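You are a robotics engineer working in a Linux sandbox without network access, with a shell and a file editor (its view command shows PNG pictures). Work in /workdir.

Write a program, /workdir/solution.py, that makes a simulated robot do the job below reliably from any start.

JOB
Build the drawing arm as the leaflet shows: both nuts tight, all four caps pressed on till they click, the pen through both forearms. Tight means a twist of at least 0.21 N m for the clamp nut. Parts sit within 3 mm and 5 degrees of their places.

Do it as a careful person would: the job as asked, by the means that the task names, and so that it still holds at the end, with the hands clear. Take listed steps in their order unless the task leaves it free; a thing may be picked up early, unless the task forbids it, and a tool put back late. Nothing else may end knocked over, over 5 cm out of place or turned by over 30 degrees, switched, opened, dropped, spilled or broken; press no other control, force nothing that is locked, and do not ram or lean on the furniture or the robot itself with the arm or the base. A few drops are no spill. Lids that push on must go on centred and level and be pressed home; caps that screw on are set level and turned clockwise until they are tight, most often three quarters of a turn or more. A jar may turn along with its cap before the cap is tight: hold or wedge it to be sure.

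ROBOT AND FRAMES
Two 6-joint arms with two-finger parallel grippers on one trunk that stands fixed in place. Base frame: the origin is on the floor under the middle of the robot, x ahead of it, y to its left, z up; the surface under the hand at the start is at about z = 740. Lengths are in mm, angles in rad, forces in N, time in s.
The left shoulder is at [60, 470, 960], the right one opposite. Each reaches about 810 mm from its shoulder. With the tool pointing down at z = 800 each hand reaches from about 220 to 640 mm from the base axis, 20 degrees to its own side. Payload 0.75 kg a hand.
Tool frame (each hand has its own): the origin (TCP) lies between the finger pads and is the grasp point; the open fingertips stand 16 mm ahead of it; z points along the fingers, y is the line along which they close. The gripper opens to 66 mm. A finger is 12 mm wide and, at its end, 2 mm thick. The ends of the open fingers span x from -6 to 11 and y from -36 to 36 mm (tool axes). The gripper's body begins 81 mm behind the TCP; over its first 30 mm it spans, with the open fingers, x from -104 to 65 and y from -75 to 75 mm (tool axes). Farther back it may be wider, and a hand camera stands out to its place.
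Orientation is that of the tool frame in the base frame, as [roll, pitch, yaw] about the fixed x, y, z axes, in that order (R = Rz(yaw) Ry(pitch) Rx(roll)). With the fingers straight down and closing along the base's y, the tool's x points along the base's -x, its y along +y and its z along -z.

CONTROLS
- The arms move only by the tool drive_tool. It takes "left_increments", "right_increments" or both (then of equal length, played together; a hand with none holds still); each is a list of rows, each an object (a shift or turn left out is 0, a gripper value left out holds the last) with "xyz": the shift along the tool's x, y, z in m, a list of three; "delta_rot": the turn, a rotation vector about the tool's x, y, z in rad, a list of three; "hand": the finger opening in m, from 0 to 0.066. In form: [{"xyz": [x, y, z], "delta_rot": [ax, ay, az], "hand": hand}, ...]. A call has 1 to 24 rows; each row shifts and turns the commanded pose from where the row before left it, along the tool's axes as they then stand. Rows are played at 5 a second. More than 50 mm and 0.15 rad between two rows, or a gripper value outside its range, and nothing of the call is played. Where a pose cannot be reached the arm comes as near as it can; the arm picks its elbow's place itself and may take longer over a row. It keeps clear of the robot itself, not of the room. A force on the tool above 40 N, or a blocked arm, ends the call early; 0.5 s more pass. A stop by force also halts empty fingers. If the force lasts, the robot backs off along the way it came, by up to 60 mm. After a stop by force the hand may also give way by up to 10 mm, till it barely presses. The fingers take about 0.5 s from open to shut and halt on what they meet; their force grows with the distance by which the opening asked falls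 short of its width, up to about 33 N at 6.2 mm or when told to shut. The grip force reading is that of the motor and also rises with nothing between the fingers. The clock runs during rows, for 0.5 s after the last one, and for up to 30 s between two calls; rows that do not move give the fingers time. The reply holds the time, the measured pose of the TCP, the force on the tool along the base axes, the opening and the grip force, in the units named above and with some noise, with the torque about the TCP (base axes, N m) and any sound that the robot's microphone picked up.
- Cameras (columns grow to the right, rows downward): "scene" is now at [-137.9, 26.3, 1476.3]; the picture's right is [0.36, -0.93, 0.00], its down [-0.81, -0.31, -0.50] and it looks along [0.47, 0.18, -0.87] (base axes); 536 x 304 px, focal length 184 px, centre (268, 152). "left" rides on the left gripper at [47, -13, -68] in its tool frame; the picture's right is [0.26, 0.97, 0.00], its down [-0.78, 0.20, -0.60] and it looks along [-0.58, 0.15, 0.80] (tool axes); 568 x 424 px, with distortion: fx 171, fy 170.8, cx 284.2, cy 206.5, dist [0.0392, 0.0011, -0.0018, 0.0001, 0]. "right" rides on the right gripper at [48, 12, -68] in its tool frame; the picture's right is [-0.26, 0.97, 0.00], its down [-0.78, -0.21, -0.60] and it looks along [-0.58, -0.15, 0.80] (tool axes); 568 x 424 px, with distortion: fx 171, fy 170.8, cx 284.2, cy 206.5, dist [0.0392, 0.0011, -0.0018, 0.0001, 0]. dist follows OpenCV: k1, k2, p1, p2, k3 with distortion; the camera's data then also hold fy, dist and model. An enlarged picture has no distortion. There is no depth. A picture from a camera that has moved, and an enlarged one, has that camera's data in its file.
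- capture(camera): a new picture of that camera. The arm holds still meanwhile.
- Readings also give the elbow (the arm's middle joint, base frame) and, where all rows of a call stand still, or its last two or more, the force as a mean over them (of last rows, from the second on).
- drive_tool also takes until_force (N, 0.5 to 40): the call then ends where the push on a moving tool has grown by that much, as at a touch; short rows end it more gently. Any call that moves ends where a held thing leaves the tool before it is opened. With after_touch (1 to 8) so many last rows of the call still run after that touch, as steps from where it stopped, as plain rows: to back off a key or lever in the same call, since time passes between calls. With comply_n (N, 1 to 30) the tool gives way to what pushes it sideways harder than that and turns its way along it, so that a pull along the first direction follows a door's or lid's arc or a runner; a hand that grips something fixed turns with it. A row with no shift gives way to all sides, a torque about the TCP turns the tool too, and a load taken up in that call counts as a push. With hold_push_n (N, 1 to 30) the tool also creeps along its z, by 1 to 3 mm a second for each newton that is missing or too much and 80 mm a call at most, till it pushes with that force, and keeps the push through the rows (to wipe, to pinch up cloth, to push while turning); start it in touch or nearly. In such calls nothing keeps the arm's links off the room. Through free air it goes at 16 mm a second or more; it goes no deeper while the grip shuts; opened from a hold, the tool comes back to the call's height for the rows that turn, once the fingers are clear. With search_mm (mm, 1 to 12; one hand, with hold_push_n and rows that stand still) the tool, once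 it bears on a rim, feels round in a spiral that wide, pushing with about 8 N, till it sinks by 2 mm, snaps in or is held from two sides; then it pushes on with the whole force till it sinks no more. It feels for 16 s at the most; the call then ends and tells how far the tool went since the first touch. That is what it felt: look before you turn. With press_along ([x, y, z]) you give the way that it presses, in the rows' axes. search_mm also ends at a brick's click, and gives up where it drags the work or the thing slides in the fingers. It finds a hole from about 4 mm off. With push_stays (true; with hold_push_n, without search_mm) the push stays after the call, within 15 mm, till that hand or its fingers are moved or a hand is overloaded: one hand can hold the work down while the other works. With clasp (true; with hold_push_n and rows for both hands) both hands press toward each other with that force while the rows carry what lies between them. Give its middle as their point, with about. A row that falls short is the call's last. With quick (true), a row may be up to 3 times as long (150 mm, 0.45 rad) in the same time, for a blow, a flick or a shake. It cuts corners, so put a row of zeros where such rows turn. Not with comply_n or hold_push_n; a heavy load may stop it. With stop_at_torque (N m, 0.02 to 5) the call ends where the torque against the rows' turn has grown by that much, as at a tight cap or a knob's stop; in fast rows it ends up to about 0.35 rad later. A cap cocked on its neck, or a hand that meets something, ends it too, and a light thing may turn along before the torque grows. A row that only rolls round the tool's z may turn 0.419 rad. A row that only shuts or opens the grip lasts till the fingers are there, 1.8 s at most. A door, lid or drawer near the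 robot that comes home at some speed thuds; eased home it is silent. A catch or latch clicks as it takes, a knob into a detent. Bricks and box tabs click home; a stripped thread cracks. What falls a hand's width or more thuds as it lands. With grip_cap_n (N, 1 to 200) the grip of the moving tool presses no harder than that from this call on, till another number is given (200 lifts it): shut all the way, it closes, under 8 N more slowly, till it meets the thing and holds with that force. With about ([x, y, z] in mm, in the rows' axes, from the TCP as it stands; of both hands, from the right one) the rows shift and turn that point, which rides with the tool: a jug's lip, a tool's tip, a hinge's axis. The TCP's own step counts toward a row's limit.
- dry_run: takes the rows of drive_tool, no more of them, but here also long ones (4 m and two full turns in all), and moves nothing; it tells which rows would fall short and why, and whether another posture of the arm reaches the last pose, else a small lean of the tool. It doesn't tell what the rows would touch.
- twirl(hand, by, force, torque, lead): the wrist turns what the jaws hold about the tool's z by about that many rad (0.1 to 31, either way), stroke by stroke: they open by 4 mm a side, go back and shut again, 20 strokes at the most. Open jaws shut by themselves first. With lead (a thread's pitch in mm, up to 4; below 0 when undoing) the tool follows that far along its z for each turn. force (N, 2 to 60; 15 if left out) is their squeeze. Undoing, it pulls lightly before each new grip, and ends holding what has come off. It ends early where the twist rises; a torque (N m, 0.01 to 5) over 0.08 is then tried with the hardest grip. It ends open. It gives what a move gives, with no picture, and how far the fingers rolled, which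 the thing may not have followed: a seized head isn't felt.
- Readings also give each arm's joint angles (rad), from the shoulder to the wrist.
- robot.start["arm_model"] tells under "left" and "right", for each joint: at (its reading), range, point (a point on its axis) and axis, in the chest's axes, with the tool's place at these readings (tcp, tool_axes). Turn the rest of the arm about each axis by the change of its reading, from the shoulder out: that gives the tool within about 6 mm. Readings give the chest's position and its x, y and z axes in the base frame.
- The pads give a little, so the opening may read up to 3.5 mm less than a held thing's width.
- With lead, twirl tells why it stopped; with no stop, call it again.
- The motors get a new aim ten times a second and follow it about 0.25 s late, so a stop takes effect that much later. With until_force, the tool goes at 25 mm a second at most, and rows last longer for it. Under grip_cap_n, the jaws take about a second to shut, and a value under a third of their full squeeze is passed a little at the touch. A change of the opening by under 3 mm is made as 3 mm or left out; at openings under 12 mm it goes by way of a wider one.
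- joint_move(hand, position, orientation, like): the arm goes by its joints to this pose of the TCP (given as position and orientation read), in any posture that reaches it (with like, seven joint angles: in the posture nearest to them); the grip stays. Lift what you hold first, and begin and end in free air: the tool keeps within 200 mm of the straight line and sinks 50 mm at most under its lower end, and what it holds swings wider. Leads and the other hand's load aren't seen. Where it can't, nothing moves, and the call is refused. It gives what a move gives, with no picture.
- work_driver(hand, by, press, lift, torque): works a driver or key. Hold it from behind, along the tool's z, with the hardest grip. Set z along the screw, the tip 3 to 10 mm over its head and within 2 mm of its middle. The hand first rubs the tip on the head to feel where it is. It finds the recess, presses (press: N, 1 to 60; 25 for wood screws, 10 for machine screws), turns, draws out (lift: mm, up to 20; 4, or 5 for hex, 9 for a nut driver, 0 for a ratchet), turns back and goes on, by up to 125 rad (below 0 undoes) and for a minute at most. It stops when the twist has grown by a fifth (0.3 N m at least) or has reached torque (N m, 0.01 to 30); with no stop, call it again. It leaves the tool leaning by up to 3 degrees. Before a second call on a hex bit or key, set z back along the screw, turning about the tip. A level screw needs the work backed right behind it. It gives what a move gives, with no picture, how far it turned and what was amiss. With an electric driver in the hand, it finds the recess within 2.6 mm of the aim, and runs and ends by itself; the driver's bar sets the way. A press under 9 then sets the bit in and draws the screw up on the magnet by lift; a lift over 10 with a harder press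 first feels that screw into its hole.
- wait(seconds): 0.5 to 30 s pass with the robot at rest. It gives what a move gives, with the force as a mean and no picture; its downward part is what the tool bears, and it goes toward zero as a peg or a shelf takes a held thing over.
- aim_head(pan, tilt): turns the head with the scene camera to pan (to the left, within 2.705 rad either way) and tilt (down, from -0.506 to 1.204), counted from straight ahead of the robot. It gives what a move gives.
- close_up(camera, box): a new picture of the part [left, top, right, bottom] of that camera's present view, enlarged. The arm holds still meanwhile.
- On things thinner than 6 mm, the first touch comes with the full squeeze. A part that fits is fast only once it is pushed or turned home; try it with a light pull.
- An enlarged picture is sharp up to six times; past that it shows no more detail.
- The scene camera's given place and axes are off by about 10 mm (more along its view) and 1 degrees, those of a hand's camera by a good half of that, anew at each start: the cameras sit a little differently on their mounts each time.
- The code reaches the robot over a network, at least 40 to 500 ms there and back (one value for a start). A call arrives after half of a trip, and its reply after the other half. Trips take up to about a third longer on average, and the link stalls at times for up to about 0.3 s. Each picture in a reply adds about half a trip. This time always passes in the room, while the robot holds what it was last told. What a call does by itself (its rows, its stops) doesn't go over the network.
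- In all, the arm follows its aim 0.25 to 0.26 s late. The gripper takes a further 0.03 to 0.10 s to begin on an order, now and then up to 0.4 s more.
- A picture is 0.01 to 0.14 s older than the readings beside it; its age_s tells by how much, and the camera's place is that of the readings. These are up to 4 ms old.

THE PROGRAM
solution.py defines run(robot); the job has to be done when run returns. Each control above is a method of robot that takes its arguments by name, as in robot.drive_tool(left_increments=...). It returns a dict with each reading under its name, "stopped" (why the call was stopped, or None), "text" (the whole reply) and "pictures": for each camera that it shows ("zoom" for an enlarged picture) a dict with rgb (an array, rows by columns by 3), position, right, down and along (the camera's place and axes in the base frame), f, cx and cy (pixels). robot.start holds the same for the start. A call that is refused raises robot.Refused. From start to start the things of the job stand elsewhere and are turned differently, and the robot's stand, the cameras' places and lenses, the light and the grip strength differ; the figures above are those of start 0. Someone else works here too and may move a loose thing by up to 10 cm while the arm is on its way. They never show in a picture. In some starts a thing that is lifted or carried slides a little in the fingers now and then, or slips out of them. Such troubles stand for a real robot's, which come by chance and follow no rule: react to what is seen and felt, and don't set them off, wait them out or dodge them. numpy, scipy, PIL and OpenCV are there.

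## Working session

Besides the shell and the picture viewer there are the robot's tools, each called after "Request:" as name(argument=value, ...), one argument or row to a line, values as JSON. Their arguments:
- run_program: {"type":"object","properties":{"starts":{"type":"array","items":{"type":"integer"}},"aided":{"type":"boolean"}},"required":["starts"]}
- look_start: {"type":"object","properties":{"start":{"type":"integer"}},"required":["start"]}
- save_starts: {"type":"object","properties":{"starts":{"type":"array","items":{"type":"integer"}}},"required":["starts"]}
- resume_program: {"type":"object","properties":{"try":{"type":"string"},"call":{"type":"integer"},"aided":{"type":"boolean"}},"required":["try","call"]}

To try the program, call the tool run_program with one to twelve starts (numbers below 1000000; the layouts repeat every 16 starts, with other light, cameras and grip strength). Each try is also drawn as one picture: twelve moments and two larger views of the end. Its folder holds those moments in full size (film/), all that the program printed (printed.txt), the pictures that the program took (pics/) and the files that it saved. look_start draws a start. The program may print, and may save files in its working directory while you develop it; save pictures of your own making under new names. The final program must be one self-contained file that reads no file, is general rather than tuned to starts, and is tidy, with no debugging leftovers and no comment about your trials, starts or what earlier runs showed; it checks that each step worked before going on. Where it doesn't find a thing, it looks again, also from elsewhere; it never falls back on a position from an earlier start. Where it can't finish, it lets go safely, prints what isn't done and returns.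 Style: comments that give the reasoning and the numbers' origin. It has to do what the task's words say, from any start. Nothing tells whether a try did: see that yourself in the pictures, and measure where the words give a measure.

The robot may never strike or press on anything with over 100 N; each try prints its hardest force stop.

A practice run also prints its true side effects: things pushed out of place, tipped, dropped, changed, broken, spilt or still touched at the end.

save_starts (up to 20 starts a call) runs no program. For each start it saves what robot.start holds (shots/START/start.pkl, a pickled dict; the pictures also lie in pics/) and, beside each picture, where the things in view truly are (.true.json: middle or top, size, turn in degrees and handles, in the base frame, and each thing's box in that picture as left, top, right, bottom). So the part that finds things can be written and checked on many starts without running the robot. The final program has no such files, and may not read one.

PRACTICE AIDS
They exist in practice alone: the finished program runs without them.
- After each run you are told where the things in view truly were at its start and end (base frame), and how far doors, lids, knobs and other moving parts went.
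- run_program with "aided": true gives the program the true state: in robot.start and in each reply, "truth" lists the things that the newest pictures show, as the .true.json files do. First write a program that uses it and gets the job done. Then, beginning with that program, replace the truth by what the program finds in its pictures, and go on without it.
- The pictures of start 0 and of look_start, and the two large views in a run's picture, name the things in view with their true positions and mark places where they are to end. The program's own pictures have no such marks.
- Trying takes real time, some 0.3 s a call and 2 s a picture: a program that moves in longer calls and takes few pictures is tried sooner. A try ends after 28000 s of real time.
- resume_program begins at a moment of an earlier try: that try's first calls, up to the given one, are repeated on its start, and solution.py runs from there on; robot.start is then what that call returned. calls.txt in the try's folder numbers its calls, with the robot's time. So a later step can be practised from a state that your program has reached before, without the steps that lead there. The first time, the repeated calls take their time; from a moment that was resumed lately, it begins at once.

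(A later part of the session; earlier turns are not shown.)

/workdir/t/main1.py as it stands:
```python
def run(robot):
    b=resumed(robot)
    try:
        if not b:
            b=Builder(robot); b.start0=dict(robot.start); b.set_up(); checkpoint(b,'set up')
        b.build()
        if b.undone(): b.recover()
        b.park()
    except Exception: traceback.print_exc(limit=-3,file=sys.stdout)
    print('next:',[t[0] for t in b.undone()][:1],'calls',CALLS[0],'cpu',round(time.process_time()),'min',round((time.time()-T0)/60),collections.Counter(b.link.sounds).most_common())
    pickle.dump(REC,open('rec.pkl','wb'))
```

```bash
cd /workdir && wc -l src/* t/dbg.py t/main1.py && cat src/d_arm.py
```

```text
   240 src/a_geom.py
   188 src/b_vision.py
   185 src/c_kit.py
   316 src/d_arm.py
    56 src/e_calibrate.py
   206 src/f_world.py
   191 src/g_plan.py
   336 src/h_work.py
   385 src/i_build.py
    63 t/dbg.py
    11 t/main1.py
  2177 total
# ----------------------------------------------------------------------------------------------
# The arms.
# ----------------------------------------------------------------------------------------------

DOWN = frame(axes=np.diag([-1.0, 1.0, -1.0]))  # fingers down, closing along y, camera on the robot's side
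STRETCH = 585.0  # most from shoulder to wrist; fully stretched (606) friction reads as a 40 N load
TURNING = [0, 1, 3, 4, 5, 6]  # the third of the seven listed joints is a dummy


class Trouble(Exception):
    """A step did not work out."""


class Chain:
    """An arm's six joints (waist, shoulder, elbow, roll, pitch, twist), from the robot's arm model."""

    def __init__(self, model, chest):
        self.home = np.array(model['at'])[TURNING]
        self.range = np.array(model['range'])[TURNING]
        self.points = at(chest, np.array(model['point'])[TURNING])
        self.axes = unit(np.array(model['axis'])[TURNING] @ chest[:3, :3].T)
        self.tool = chest @ frame(model['tcp'], Rotation.from_matrix(np.array(model['tool_axes']).T).as_matrix())
        self.shoulder, elbow, wrist = self.points[[1, 2, 4]]
        self.upper, self.lower = elbow - self.shoulder, wrist - elbow
        self.wrist_in_tool = at(inv(self.tool), wrist)
        self.clockwise = np.sign(self.axes[5] @ self.tool[:3, 2])  # the two arms count their last joint oppositely

    def forward(self, angles):
        """The tool's pose, and how its place and turn (base axes) change with each joint."""
        pose, points, axes = np.eye(4), [], []
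        for point, axis, angle in zip(self.points, self.axes, angles - self.home):
            points.append(at(pose, point))
            axes.append(pose[:3, :3] @ axis)
            spin = turn(axis * angle)[:3, :3]
            pose = pose @ frame(point - spin @ point, spin)
        pose = pose @ self.tool
        return pose, np.hstack([np.cross(axes, pose[:3, 3] - points), axes]).T

    def stretch(self, pose):
        return norm(at(pose, self.wrist_in_tool) - self.shoulder)

    def inverse(self, pose):
        """The joint angles for a pose. The model's axes meet only nearly; a second pass takes out what that leaves."""
        angles = self.rough_inverse(pose)
        return angles + wrap(angles - self.rough_inverse(self.forward(angles)[0]))

    def rough_inverse(self, pose):
        """Closed form, with the elbow up and the wrist bent the way it is at the start."""
        axes, change = self.axes, np.zeros(6)
        way = at(pose, self.wrist_in_tool) - self.shoulder
        change[0] = angle_about(axes[0], self.upper + self.lower, way)
        spin = turn(axes[0] * change[0])[:3, :3]
        a, b = norm(self.upper), norm(self.lower)
        bend = angle_about(axes[2], self.upper, self.lower)
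        change[2] = math.copysign(math.acos(np.clip((way @ way - a * a - b * b) / (2 * a * b), -1, 1)), bend) - bend
        elbow = turn(axes[2] * change[2])[:3, :3]
        change[1] = angle_about(axes[1], self.upper + elbow @ self.lower, way @ spin)
        rest = (spin @ turn(axes[1] * change[1])[:3, :3] @ elbow).T @ pose[:3, :3]
        change[3] = angle_about(axes[3], self.tool[:3, 2], rest[:, 2])
        rest = turn(-axes[3] * change[3])[:3, :3] @ rest
        change[4] = angle_about(axes[4], self.tool[:3, 2], rest[:, 2])
        rest = turn(-axes[4] * change[4])[:3, :3] @ rest
        change[5] = angle_about(axes[5], self.tool[:3, 0], rest[:, 0])
        return wrap(self.home + change)


class Link:
    """The robot, and its newest reply."""

    def __init__(self, robot):
        self.robot, self.reply = robot, robot.start
        self.sounds = []

    def call(self, name, **arguments):
        reply = getattr(self.robot, name)(**arguments)
        self.reply = {**self.reply, **reply}
        if reply.get('heard'):
            self.sounds.append(str(reply['heard']))
        return reply

    def count(self, sound):
        return sum(sound in heard for heard in self.sounds)


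class Arm:
    """One arm, steered in true poses: it allows for its readings' errors and for its joints' friction."""

    # Joint stiffness (N mm / rad), from how far each joint lags its aim when the tool presses.
    STIFFNESS = np.array([80, 260, 240, 25, 100, 15]) * 1e3
    USUAL_LAG = np.array([[-3, -3, 0, -2, -3, -3], [3, 36, 12, 2, 3, 3]]) * 1e-3

    def __init__(self, link, side):
        self.link, self.side, self.sign = link, side, 1 if side == 'left' else -1
        start = link.robot.start
        self.chain = Chain(start['arm_model'][side], frame(start['chest position'], np.array(start['chest axes']).T))
        self.lens = start['pictures'][side]
        self.given_mount = inv(self.read()) @ camera_pose(self.lens)
        # What the calibration finds: where the arm's foot and camera sit, and each joint's zero.
        self.foot, self.mount, self.zero = np.eye(4), self.given_mount, np.zeros(6)
        # Friction: where each joint comes to rest, less its aim, after turning up and after turning down.
        self.lag = self.USUAL_LAG.copy()
        self.aim = self.read()
        self.gain = 1.0  # for the camera's colours
        self.load = None  # (part, its pose in the tool's frame) while the hand holds something
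        self.gripped = None  # the opening on that part

    def read(self):
        reply = self.link.reply
        return frame(reply[self.side + '_position'], Rotation.from_euler('xyz', reply[self.side + '_orientation']).as_matrix())

    @property
    def angles(self):
        return self.chain.inverse(self.read())

    @property
    def wrist(self):
        return self.angles[5] * self.chain.clockwise

    @property
    def opening(self):
        return self.link.reply[self.side + '_opening']

    @property
    def pose(self):
        return self.pose_at(self.angles)

    @property
    def offset(self):
        """How far the shoulder truly is from where the robot believes it."""
        return at(self.foot, self.chain.shoulder) - self.chain.shoulder

    def pose_at(self, angles):
        return self.foot @ self.chain.forward(angles + self.zero)[0]

    def angles_for(self, pose):
        return self.chain.inverse(inv(self.foot) @ pose) - self.zero

    def strain(self, pose):
        """How near a pose is to the arm's limits: 0 at ease, 1 at a limit, more beyond."""
        pose = frame(-self.offset) @ pose
        stretch = (self.chain.stretch(pose) - STRETCH) / 60 + 1
        if stretch > 1:
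            return stretch
        angles = self.chain.rough_inverse(pose)
        room = np.minimum(angles - self.chain.range[:, 0], self.chain.range[:, 1] - angles).min()
        # A straight wrist, or a forearm rolled far over, makes small moves of the tool large ones of the joints.
        return max(0.0, stretch, 1.25 - room / 0.4, 2 - angles[4] / 0.35, abs(angles[3]) / 0.6 - 1.5)

    def play(self, aims, opening=None, **options):
        """Sends aims (as read) to the robot, one a row, with more rows between them where they lie far apart."""
        rows, last = [], self.aim
        for aim in aims:
            way = gap(last, aim)
            count = int(max(norm(way[:3]) / 48, norm(way[3:]) / 0.145)) + 1
            for pose in [moved(last, way * (k + 1) / count) for k in range(count)]:
                step = twist(inv(last) @ pose)
                rows.append({'xyz': (step[:3] / 1000).tolist(), 'delta_rot': step[3:].tolist()})
                last = pose
        if opening is not None:
            rows[0]['hand'] = float(np.clip(opening, 0, 66)) / 1000
        self.send(rows, last, **options)

    def send(self, rows, last, **options):
        for first in range(0, len(rows), 24):
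            reply = self.link.call('drive_tool', **{self.side + '_increments': rows[first:first + 24]}, **options)
            if reply['stopped'] or 'short by' in reply['text']:
                self.sync(self.angles)  # either way the robot has changed its aim
                raise Trouble(f'the {self.side} arm was stopped: {reply["stopped"] or "it fell short"}')
        self.aim = last
        if self.gripped and abs(self.opening - self.gripped) > 2.4:
            raise Trouble(f'the {self.load[0].kind.name} has slipped')

    def follow(self, path, rest=1, learn=0.0, **options):
        """Runs through joint angles, aiming each joint past its goal by as much as its friction holds it back."""
        aims, last, sense = [], self.angles, np.zeros(6)
        for angles in path:
            sense = np.where(np.abs(angles - last) > 4e-4, np.sign(angles - last), sense)
            last = np.where(np.abs(angles - last) > 4e-4, angles, last)
            # The shoulder's friction grows with the weight's lever; its lag is kept for a lever of 500 mm.
            scale = np.array([1, np.clip(abs(self.chain.forward(angles)[1][2, 1]) / 500, 0.6, 1.15), 1, 1, 1, 1])
            aims.append(self.chain.forward(angles - scale * (self.lag.mean(0) + sense * (self.lag[0] - self.lag[1]) / 2))[0])
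        self.play(aims + aims[-1:] * rest, **options)
        if learn:
            # Near full reach a hair's breadth at the tool is a large turn of the elbow; that teaches nothing.
            lever = self.chain.forward(path[-1])[1] * np.repeat([1, 400], 3)[:, None]
            miss = np.linalg.solve(lever.T @ lever + 40 ** 2 * np.eye(6), lever.T @ lever @ (self.angles - path[-1]))
            self.lag += learn * np.clip(miss / scale, -0.012, 0.012) * [sense > 0, sense < 0]
            self.lag = np.clip(self.lag, self.USUAL_LAG - 0.025, self.USUAL_LAG + 0.025)

    def nudge(self, changes, rest=0, **options):
        """Changes the joints' present aims, which keeps whatever allowance for friction they already hold."""
        aim = self.chain.inverse(self.aim)
        aims = [self.chain.forward(aim + change)[0] for change in changes]
        self.play(aims + aims[-1:] * rest, **options)

    def sink(self, start, depth, step=2.0, **options):
        """Goes on straight down after settling at start."""
        first = self.angles_for(start)
        self.nudge([angles - first for angles in self.line(start, shift(z=-depth) @ start, step)], **options)

    def winding(self, force, point):
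        """How far the joints' aims must lead for a point of the tool to push down with a force."""
        pose, jacobian = self.chain.forward(self.angles)
        return jacobian.T @ np.r_[-force * Z, cross(pose[:3, :3] @ point, -force * Z)] / self.STIFFNESS

    def line(self, a, b, step):
        way = gap(a, b)
        count = int(max(norm(way[:3]), norm(way[3:]) * 250) / step) + 1
        return [self.angles_for(moved(a, way * (k + 1) / count)) for k in range(count)]

    def glide(self, pose, step=12.0, **options):
        """A straight move, at so many mm a row."""
        self.follow(self.line(self.pose, pose, step), **options)

    def drop_in(self, pose, learn=0.0, beyond=0.0):
        """Comes down onto a pose so that every joint arrives turning the way that a further descent turns it."""
        angles = self.angles_for(pose)
        back = self.angles_for(shift(z=6) @ pose) - angles
        back = np.where(back < -2e-3, -1, 1) * np.maximum(np.abs(back), [0.005, 0.008, 0.008, 0.008, 0.008, 0.008])
        onward = self.line(pose, shift(z=-beyond) @ pose, 1.8) if beyond else []
        self.follow([angles + share * back for share in (1.3, 1.3, 1, 0.6, 0.25, 0)] + onward, learn=learn)

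    def settle(self, pose, tolerance, point=PAD):
        """Drops in until a point of the tool is that near its goal sideways; the arm's scatter is about 0.5 mm."""
        for count, learn in enumerate((0.7, 0.6, 0.5, 0.4, 0.4, 0.4, 0.4, 0.4)):
            self.drop_in(pose, learn)
            miss = at(pose, point) - at(self.pose, point)
            if max(norm(miss[:2]), abs(miss[2]) / 3, 40 * norm(gap(self.pose, pose)[3:])) < tolerance * (1 + 0.12 * count):
                break
            if count >= 2 and miss[2] < -5:
                raise Trouble(f'something is under the {self.side} hand')
        say('settled', count + 1, miss)
        return miss

    def grip(self, opening, rows=3, **options):
        """Moves the fingers alone."""
        self.gripped = None
        self.play([self.aim] * rows, opening, **options)

    def roll(self, angle, step=0.41, opening=None, wait=0, **options):
        """Turns the last joint alone, clockwise as seen from behind the hand. The fingers may go first."""
        count = int(abs(angle) / step) + 1
        rows = [{} for _ in range(wait)] + [{'delta_rot': [0, 0, angle / count]} for _ in range(count)] + [{}]
        if opening is not None:
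            rows[0]['hand'] = opening / 1000
        self.send(rows, self.aim @ turn(Z * angle), **options)

    def wind(self, angle, step, torque):
        """Rolls until the twist has grown by a torque (N m). Returns why it stopped, if it did, and how far it got."""
        before, count = self.wrist, int(angle / step) + 1
        rows = [{'delta_rot': [0, 0, angle / count]}] * count
        stopped = self.link.call('drive_tool', **{self.side + '_increments': rows}, stop_at_torque=torque)['stopped']
        say('wound', self.wrist - before, self.torque, self.opening, str(stopped)[:150])
        if stopped:
            self.sync(self.angles)
        else:
            self.aim = self.aim @ turn(Z * angle)
        return stopped, self.wrist - before

    @property
    def torque(self):
        """The twist against a clockwise roll, with the joint's own friction (about 0.05 N m)."""
        return float(-np.array(self.link.reply[self.side + '_moment']) @ self.read()[:3, 2])

    def wiggle(self, point, size=0.025):
        """Rocks and twists the tool a little about a point of it, keeping up whatever push it has."""
        pivot = self.aim @ frame(point)
        turns = [size * np.array([math.cos(a), math.sin(a), 1.5 * math.sin(2 * a)]) for a in np.arange(12) * np.pi / 4]
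        self.play([moved(pivot, np.r_[0, 0, 0, vector]) @ frame(-point) for vector in turns] + [self.aim] * 2)

    def arc(self, first, last):
        """A way by the joints, at a brisk pace."""
        count = int((np.abs(last - first) / [0.07, 0.07, 0.09, 0.14, 0.14, 0.14]).max()) + 1
        return [first + (last - first) * (k + 1) / count for k in range(count)]

    def swing_to(self, angles, **options):
        self.follow(self.arc(self.angles, angles), **options)

    def raised(self, pose, height):
        """A pose taken up to a height, and drawn in toward the shoulder as far as that needs."""
        pose = shift(z=max(height - pose[2, 3], 0)) @ pose
        inward = unit((self.chain.shoulder - at(pose, self.chain.wrist_in_tool)) * [1, 1, 0])
        while self.chain.stretch(frame(-self.offset) @ pose) > STRETCH + 3:
            pose = frame(2 * inward) @ pose
        return pose

    def sync(self, angles):
        """Goes to joint angles by an absolute order, after which the robot's aim is known exactly."""
        self.aim = self.chain.forward(angles)[0]
        self.link.call('joint_move', hand=self.side, position=self.aim[:3, 3].tolist(),
                       orientation=Rotation.from_matrix(self.aim[:3, :3]).as_euler('xyz').tolist(),
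                       like=np.insert(angles, 2, 0).tolist())

    def look(self, points, margin=0.0):
        """An enlarged picture from the hand's camera that takes in these points, with its true pose."""
        box = zoom_box(self.lens, at(inv(self.pose @ self.mount), points), margin)
        view = View(self.link.call('close_up', camera=self.side, box=box)['pictures']['zoom'], self.gain)
        view.angles = self.chain.inverse(view.pose @ inv(self.given_mount))
        tool = self.pose_at(view.angles)
        view.pose, view.tool = tool @ self.mount, tool
        # Round a part the opening reads about 1.2 mm short.
        view.blockers = [(fingers_shape(round(self.opening + (1.2 if self.load else 0))), tool, 0.0)]
        return view


def zoom_box(lens, points, margin):
    """The part of a camera's picture that holds these points (camera frame) with a margin (mm) round them."""
    size = np.array(lens['rgb'].shape[1::-1])
    depth = np.maximum(points[:, 2:], 20)
    ray = points[:, :2] / depth
    pixel = ray * (1 + lens.get('dist', [0])[0] * (ray ** 2).sum(1, keepdims=True)) * lens['f'] + [lens['cx'], lens['cy']]
    low = (pixel - margin * lens['f'] / depth).min(0).clip(0, size)
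    high = (pixel + margin * lens['f'] / depth).max(0).clip(0, size)
    half = size * np.clip(((high - low) / size).max(), 1 / 6, 1) / 2  # past six times a picture gains nothing
    middle = np.clip((low + high) / 2, half, size - half)
    return [int(v) for v in np.r_[middle - half, middle + half]]
```

```bash
cd /workdir && cat src/h_work.py
```

```text
# ----------------------------------------------------------------------------------------------
# Handling: looking, picking up, putting down.
# ----------------------------------------------------------------------------------------------

class Bench:
    """Both arms and the cameras, with what they know of the table."""

    def __init__(self, robot):
        self.link = Link(robot)
        self.arms = [Arm(self.link, 'left'), Arm(self.link, 'right')]
        self.world = self.lens = self.eye = self.gain = None
        self.busy = None  # the arm that is not parked

    # ------------------------------------------------------------------------------ getting ready

    def park_angles(self, arm):
        return arm.angles_for(shift(280, arm.sign * 500, 1030) @ DOWN)  # out of the scene camera's way

    def set_up(self):
        for arm in self.arms:
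            arm.sync(self.park_angles(arm))
        base = self.find_base()
        sightings = []
        for arm in self.arms:
            gains = []
            for angles in calibration_poses(arm, base, 10):
                arm.swing_to(angles, rest=2)
                view = arm.look(at(base, BASE.corners), 20)
                seen, share, information = sight_base(view, base, 1)
                if share > 0.6:
                    sightings.append((arm, view.angles, inv(view.pose) @ seen, information))
                    gains.append(mat_gain(view, seen))
            if len(gains) < 6:
                raise Trouble(f'the {arm.side} hand does not see the base')
            arm.gain = np.median(np.vstack(gains), 0)
            arm.swing_to(self.park_angles(arm))
        self.world = World(solve_calibration(self.arms, sightings, base)[0])
        self.survey(first=True)

    def scene_close_up(self, box):
        return self.link.call('close_up', camera='scene', box=box)['pictures']['zoom']

    def find_base(self):
        """The base's rough pose: the teal patch of its size."""
        for pan in (-0.1, 0.35, -0.55):
            self.link.call('aim_head', pan=pan, tilt=0.87)
            self.lens = self.link.call('capture', camera='scene')['pictures']['scene']
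            wide = View(self.lens, self.lens['rgb'].mean() / self.lens['rgb'].mean((0, 1)))
            for outline in cv2.findContours(wide.painted(TEAL), cv2.RETR_EXTERNAL, cv2.CHAIN_APPROX_NONE)[0]:
                (x, y), sides, angle = cv2.minAreaRect(wide.on_level(outline[:, 0], MAT + 10)[:, :2].astype(np.float32))
                if abs(max(sides) - 235) < 45 and abs(min(sides) - 200) < 40:
                    view = View(self.scene_close_up(zoom_box(self.lens, at(inv(wide.pose), [[x, y, MAT]]), 150)))
                    seen, share, _ = sight_base(view, flat(x, y, MAT, wrap(rad(angle), np.pi / 2)), 0.5)
                    if share > 0.6:
                        return flat(*view.on_level(view.project(seen[:3, 3]), MAT), yaw_of(seen))
        raise Trouble('the base is not to be seen')

    def survey(self, first=False):
        """Finds the base and the loose parts in a mosaic of enlarged pictures from the head's camera."""
        self.park()
        world, wide = self.world, View(self.lens)
        field = [(x, y, 0) for x in (-270, 190) for y in (-620, 500)] + [(130, -370, 120)]
        pixel = wide.project(at(world.mat, field))
        low, high, tile = pixel.min(0).clip(0, wide.size), pixel.max(0).clip(0, wide.size), wide.size // 5
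        steps = [np.linspace(a, b - t, int(np.ceil((b - a) / (t - 3)))).astype(int) for a, b, t in zip(low, high, tile)]
        view = View(stitch([self.scene_close_up(np.r_[corner, corner + tile].tolist()) for corner in itertools.product(*steps)]))
        if first:
            # The base and the mat, whose place the hands have measured, tell where this camera truly is.
            seen = sight_base(view, world.base, 0.5)[0]
            seen = fit([(view, shape, np.eye(4), ()) for shape in (BASE, MAT_SHAPE)], seen, (10, 10, 10, 0.02, 0.02, 0.02),
                       (12, 8, 4, 3))[0]
            self.gain, self.eye = np.median(mat_gain(view, seen), 0), world.base @ inv(seen) @ view.pose
        view.pose, view.gain = self.eye, self.gain
        if not first:
            pose = slide(view, BASE, world.base, 70)[1]
            pose = fit([(view, BASE, np.eye(4), ())], pose, (20, 20, 0.1, 1e-4, 1e-4, 0.2), (16, 12, 8, 4, 3))[0]
            world.move_base(flat(*pose[:2, 3], MAT, yaw_of(pose)))
        world.parts = [part for part in world.parts if part.seated] + find_parts(view, world)
        if first:
            world.stands = {part.kind: flat(*part.pose[:3, 3], yaw_of(part.pose)) for part in world.parts if part.kind.stand}

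    # ------------------------------------------------------------------------------ getting about

    def park(self):
        if self.busy:
            self.travel(self.busy, self.busy.pose_at(self.park_angles(self.busy)))
            self.busy = None

    def outline(self, arm):
        """Points on the hand and on what it holds, in the tool's frame."""
        points = [PALM_POINTS, finger_points(round(arm.opening))[::3]]
        return np.vstack(points + ([at(arm.load[1], arm.load[0].shape.edges[::4, :3])] if arm.load else []))

    def travel(self, arm, goal, clear=10, margin=10, **options):
        """Up, across and down again, no higher than needed, so that what slips does not fall far."""
        if self.busy is not arm:
            self.park()
            self.busy = arm
        terrain, points, start = Terrain(self.world, *(arm.load or [])[:1]), self.outline(arm), arm.pose
        for height in np.arange(min(start[2, 3], goal[2, 3]), 1040, 15):
            a, b = arm.raised(start, height), arm.raised(goal, height)
            across = arm.arc(arm.angles_for(a), arm.angles_for(b))
            stops = np.array([arm.angles_for(a)] + across)
            checks = np.vstack([stops] + [stops[:-1] + share * np.diff(stops, axis=0) for share in (1 / 3, 2 / 3)])
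            if all(terrain.room(at(arm.pose_at(angles), points), margin) > clear for angles in checks):
                break
        up, down = arm.line(start, a, 12), arm.line(b, goal, 12)
        arm.follow(up + up[-1:] + across + across[-1:] + down, **options)

    def viewpoint(self, arm, tool, clear, points):
        """A pose near a tool pose, at least so many mm over it, from which the hand's camera sees these points."""
        terrain, outline, best = Terrain(self.world, *(arm.load or [])[:1]), self.outline(arm), (-np.inf, None)
        sideways = [np.zeros(3)] + [r * turn(Z * k * np.pi / 4)[:3, 0] for r in (18, 36) for k in range(8)]
        for rise, side in itertools.product((0, 15, 35, 60), sideways):
            pose = frame(side + (clear + rise) * Z) @ tool
            eye = at(inv(pose), (pose @ arm.mount)[:3, 3])
            local = at(inv(pose), points)
            seen = at(inv(arm.mount), local)
            shown = (np.abs(seen[:, :2]) < seen[:, 2:] * [1.2, 0.95]).all(1) & (seen[:, 2] > 45)
            shown &= ~fingers_shape(round(arm.opening)).hides(local, eye, 2.0)
            if arm.load:
                shown &= ~arm.load[0].shape.hides(at(inv(arm.load[1]), local), at(inv(arm.load[1]), eye), 2.0)
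            score = shown.mean() - (rise + norm(side)) / 300 - 3 * max(arm.strain(pose) - 1, 0) - 2 * near_trunk(pose)
            if score > best[0] and terrain.room(at(pose, outline), 5) > 6:
                best = score, pose
        return arm.raised(tool, tool[2, 3] + clear + 80) if best[1] is None else best[1]

    # ------------------------------------------------------------------------------ loose parts

    def inspect(self, arm, part, tool):
        """Looks at a loose part from near a tool pose and corrects its pose."""
        kind, world = part.kind, self.world
        points = at(part.pose, part.shape.edges[::7, :3])
        self.travel(arm, self.viewpoint(arm, tool, 35, points), rest=2)
        for margin in (12, 110):
            view = arm.look(points, margin)
            view.blockers = view.blockers if margin < 50 else [(fingers_shape(round(arm.opening)), view.tool, 2.0)]
            near = [guesses(view, world, kind, pixel, point) for pixel, point in patches(view, world, kind)]
            near = sorted((poses for poses in near if self.unclaimed(at(poses[0], kind.middle), part)),
                          key=lambda poses: norm(at(poses[0], kind.middle) - part.middle))
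            score, pose = recognise(view, world, kind, [part.pose], [part])
            if score < 0.85 or kind in (SHAFT_CAP, ELBOW_CAP):
                score, pose = max([(score, pose)] + [recognise(view, world, kind, poses, [part]) for poses in near[:2]],
                                  key=lambda found: found[0])
            note('inspect', view, [(part.shape, pose)], kind.name, score, gap(part.pose, pose))
            if score > (0.55 if kind is SERVO else 0.65):  # black on black shows few edges
                part.pose = pose
                if kind in STAND_DEPTH and kind in world.stands and norm(gap(world.stands[kind], pose)[:3]) < 6:
                    world.stands[kind] = flat(*pose[:3, 3], yaw_of(pose))
                return margin < 50
        world.refuted.append((kind, part.middle))
        raise Trouble(f'the {kind.name} is not where it was')

    def unclaimed(self, point, part):
        return all(norm(other.middle - point) > 0.8 * other.kind.radius for other in self.world.parts
                   if other is not part and other.kind.paints[0] == part.kind.paints[0])

    def pick(self, part, move):
        arm, grasp, tool = move.arm, move.grasp, move.take.tool
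        above = max(at(part.pose, part.shape.corners)[:, 2].max() - at(tool, PAD)[2], 0)
        above = min(above, 12) + 9
        self.travel(arm, shift(z=above + 8) @ tool, opening=move.take.opening)
        arm.settle(shift(z=above) @ tool, 0.9)
        for _ in range(2):
            high = arm.pose[2, 3] - tool[2, 3]
            if high > 1.2:
                arm.sink(shift(z=high) @ tool, high, step=4, rest=1)
        before = arm.pose
        if before[2, 3] - tool[2, 3] > 4:
            raise Trouble(f'something is under the {arm.side} hand')
        arm.grip(0)
        say('grip', arm.opening, 'miss', gap(tool, before), gap(before, arm.pose))
        if abs(arm.opening + 1.2 - grasp.width) > 2.5:
            raise Trouble(f'the fingers missed the {part.kind.name}')
        # The pads centre the part and square it up; the rest stays as it was when they shut.
        held = inv(arm.pose) @ move.take.pose
        line = held[:3, :3] @ grasp.tool[:3, 1]
        middle = at(held, grasp.middle)
        held = frame(middle * [1, 0, 1]) @ swing(line, Y) @ frame(-middle) @ held
        arm.load, arm.gripped = (part, held), arm.opening
        self.lift(arm, 14)

    def lift(self, arm, height):
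        pose = arm.pose
        arm.glide(arm.raised(pose, pose[2, 3] + height), step=5)

    def measure_load(self, arm, views):
        """Fits the held part's pose in the hand; between the pads it can only slide along them and turn about their line."""
        part, held = arm.load
        view, pad = views[0], views[0].tool @ frame(PAD)
        offset = frame(-PAD) @ held
        sights = [(view, part.shape, offset, ()) for view in views]

        def fitted(start, spread, prior):
            pose = fit(sights, start, spread, (12, 8, 4, 3), prior)[0]
            return likeness(view, part.kind, pose @ offset, ()), pose

        def slid(turned, down, reach):
            start = shift(z=-down) @ pad @ turn(Y * turned) @ offset
            return slide(view, part.shape, start, reach, level=False)[1] @ inv(offset)

        # Its tilt is known better from how it lay than from a picture, unless the picture plainly says otherwise.
        found = [fitted(start, (1.5, 0.3, 1.5, 0.004, 0.005, 0.02), pad) for start in (pad, slid(0, 0, 4))]
        starts = [slid(turned, down, 10) for turned in (0, -0.12, 0.12, -0.3, 0.3, -0.6, 0.6) for down in (0, 6)]
        found += [(score - 0.05, pose) for score, pose in
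                  (fitted(start, (8, 0.3, 8, 0.004, 0.2, 0.02), pad) for start in starts[:2 if max(found, key=score_of)[0] > 0.85 else None])]
        score, pose = max(found, key=score_of)
        note('load', view, [(part.shape, pose @ offset)], part.kind.name, score, twist(inv(pad) @ pose), max(found[:2], key=score_of)[0])
        if score < 0.45:
            raise Trouble(f'the {part.kind.name} is not in the hand as it should be')
        arm.load = part, inv(view.tool) @ pose @ offset

    def release(self, arm, opening, height=25):
        part, held = arm.load
        part.pose, arm.load = arm.pose @ held, None
        arm.grip(opening)
        self.lift(arm, height)

    def put_down(self, arm, pose, opening):
        """Sets the held part down on the table, the mat, the base or its stand."""
        part = arm.load[0]
        depth = STAND_DEPTH.get(part.kind, 0) * (tilt_of(pose) < 0.1)
        self.travel(arm, shift(z=depth + 18) @ pose @ inv(arm.load[1]), rest=2)
        self.measure_load(arm, [arm.look(at(arm.pose @ arm.load[1], part.shape.corners), 12)])
        tool = pose @ inv(arm.load[1])
        self.check_room(arm, tool)
        if depth:
            if not self.insert(arm, tool, depth):
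                raise Trouble(f'the {part.kind.name} does not go onto its stand')
        else:
            arm.glide(shift(z=12) @ tool)
            miss = arm.settle(shift(z=4) @ tool, 2.0)
            arm.sink(shift(z=4) @ tool, 4.5 - miss[2], rest=1)
        self.release(arm, opening)

    def check_room(self, arm, tool):
        """The loaded hand's pose differs from the planned one by as much as the part has moved in the fingers."""
        terrain = Terrain(self.world, arm.load[0])
        say('room', arm.strain(tool), terrain.room(at(tool, PALM_POINTS), 5), terrain.room(at(tool, finger_points(round(arm.opening + 1.2))), 1))
        if (arm.strain(tool) > 1.2 or terrain.room(at(tool, PALM_POINTS), 5) < 2
                or terrain.room(at(tool, finger_points(round(arm.opening + 1.2))), 1) < -2):
            raise Trouble(f'the {arm.load[0].kind.name} has turned in the hand')

    # ------------------------------------------------------------------------------ close fits

    def insert(self, arm, tool, entry, home=0.0):
        """Lowers the held part onto a pin or into a pocket that it meets at a height (entry) over its seat.

        The arm's scatter is as large as the play, so the part is let down lightly again and again until it
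        drops in; a light touch neither turns it in the fingers nor drags the base.
        """
        point = arm.load[1][:3, 3]
        hover = shift(z=entry + 2.5) @ tool
        self.travel(arm, shift(z=8) @ hover, clear=3, margin=2)
        low = arm.settle(hover, 0.7, point)[2]
        say('hover', gap(hover, arm.pose)[3:] * 57)
        outward = unit((tool[:3, 3] - arm.chain.shoulder) * [1, 1, 0])
        bias, stalls = -0.5 * outward, 0
        for count in range(10):
            # The later tries spiral out, by the golden angle, in case the camera was wrong.
            offset = 0.4 * math.sqrt(max(count - 1, 0)) * turn(Z * 2.4 * count)[:3, 0]
            arm.drop_in(frame(bias + offset) @ hover, beyond=7 - low / 2)
            place = at(arm.pose, point) - at(tool, point)
            say('peck', count, place - entry * Z, 'radial', place[:2] @ outward[:2], 'aimed', (bias + offset)[:2], self.link.reply[arm.side + '_contact_force'])
            if place[2] < entry - 2.2:
                if self.guide(arm, tool, entry - 4.5, home):
                    return True
                stalls += 1
                arm.glide(shift(z=4) @ hover, step=4)
                if stalls == 2:
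                    break
            else:
                bias -= 0.35 * (place - offset - 0.5 * outward) * [1, 1, 0]
        return False

    def guide(self, arm, tool, aimed, home):
        """Takes a part that has entered on down to its seat. The aim leads by 8 mm at most, which is about 6 N."""
        point, wiggles = arm.load[1][:3, 3], 0

        def height():
            return (at(arm.pose, point) - at(tool, point))[2]

        for _ in range(16):
            before = height()
            goal = max(before - 8, home - 4)
            if goal < aimed - 0.8:
                arm.sink(shift(z=aimed) @ tool, aimed - goal, step=1.8, rest=1)
                aimed = goal
                say('sunk', at(arm.pose, point) - at(tool, point), aimed, self.link.reply[arm.side + '_contact_force'])
            elif before < home + 1.8:
                return True
            elif wiggles < 2:
                arm.wiggle(point)
                wiggles += 1
                say('wiggled', at(arm.pose, point) - at(tool, point), self.link.reply[arm.side + '_contact_force'])
            else:
                break
        # It may be home after all, and have slid in the fingers.
        self.measure_load(arm, [arm.look(at(arm.pose @ arm.load[1], arm.load[0].shape.corners), 8)])
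        return at(arm.pose, arm.load[1][:3, 3])[2] - at(tool, point)[2] < home + 1.8

    # ------------------------------------------------------------------------------ after a mishap

    def free_hand(self, arm):
        """Leaves a hand empty and clear of everything."""
        part, arm.gripped = arm.load and arm.load[0], None
        if part and arm.opening > 2.5 and part.kind in STAND_DEPTH and part.kind in self.world.stands:
            try:
                return self.put_down(arm, self.world.stands[part.kind], arm.opening + 14)
            except Trouble as trouble:
                say('TROUBLE', trouble, loud=True)
        self.let_go(arm)

    def let_go(self, arm):
        """Frees a hand, whatever it holds and however: it feels its way down onto a free spot before it opens."""
        part, arm.gripped = arm.load and arm.load[0], None
        if part and arm.opening > 2.5:
            self.lift(arm, 30)
            terrain = Terrain(self.world, part)
            spots = next(filter(None, (free_spots(self.arms, self.world, terrain, part, nowhere, int(reach))
                                       for reach in np.linspace(part.kind.radius + 20, 10, 5))))
            hang = 2 * part.kind.radius
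            tools = [frame(spot + 3 * Z) @ turn(Z * yaw) @ frame(axes=arm.pose[:3, :3]) @ shift(z=-16)
                     for spot in spots for yaw in np.arange(12) * np.pi / 6]
            tool = min(tools, key=lambda tool: arm.strain(shift(z=hang) @ tool) + arm.strain(tool)
                       + (terrain.room(at(tool, PALM_POINTS), 7) < 4) * 9)
            self.travel(arm, shift(z=hang) @ tool, clear=hang)
            start, aimed = arm.pose, 0.0
            while aimed < start[2, 3] - tool[2, 3] - 1 and arm.pose[2, 3] < start[2, 3] - aimed + 4:
                depth = min(8.0, start[2, 3] - tool[2, 3] - aimed)
                arm.sink(shift(z=-aimed) @ start, depth, rest=1)
                aimed += depth
            say('let go at', arm.pose[2, 3] - tool[2, 3])
        arm.load = None
        arm.grip(min(arm.opening + 12, 66), grip_cap_n=200)
        self.lift(arm, 40)
```

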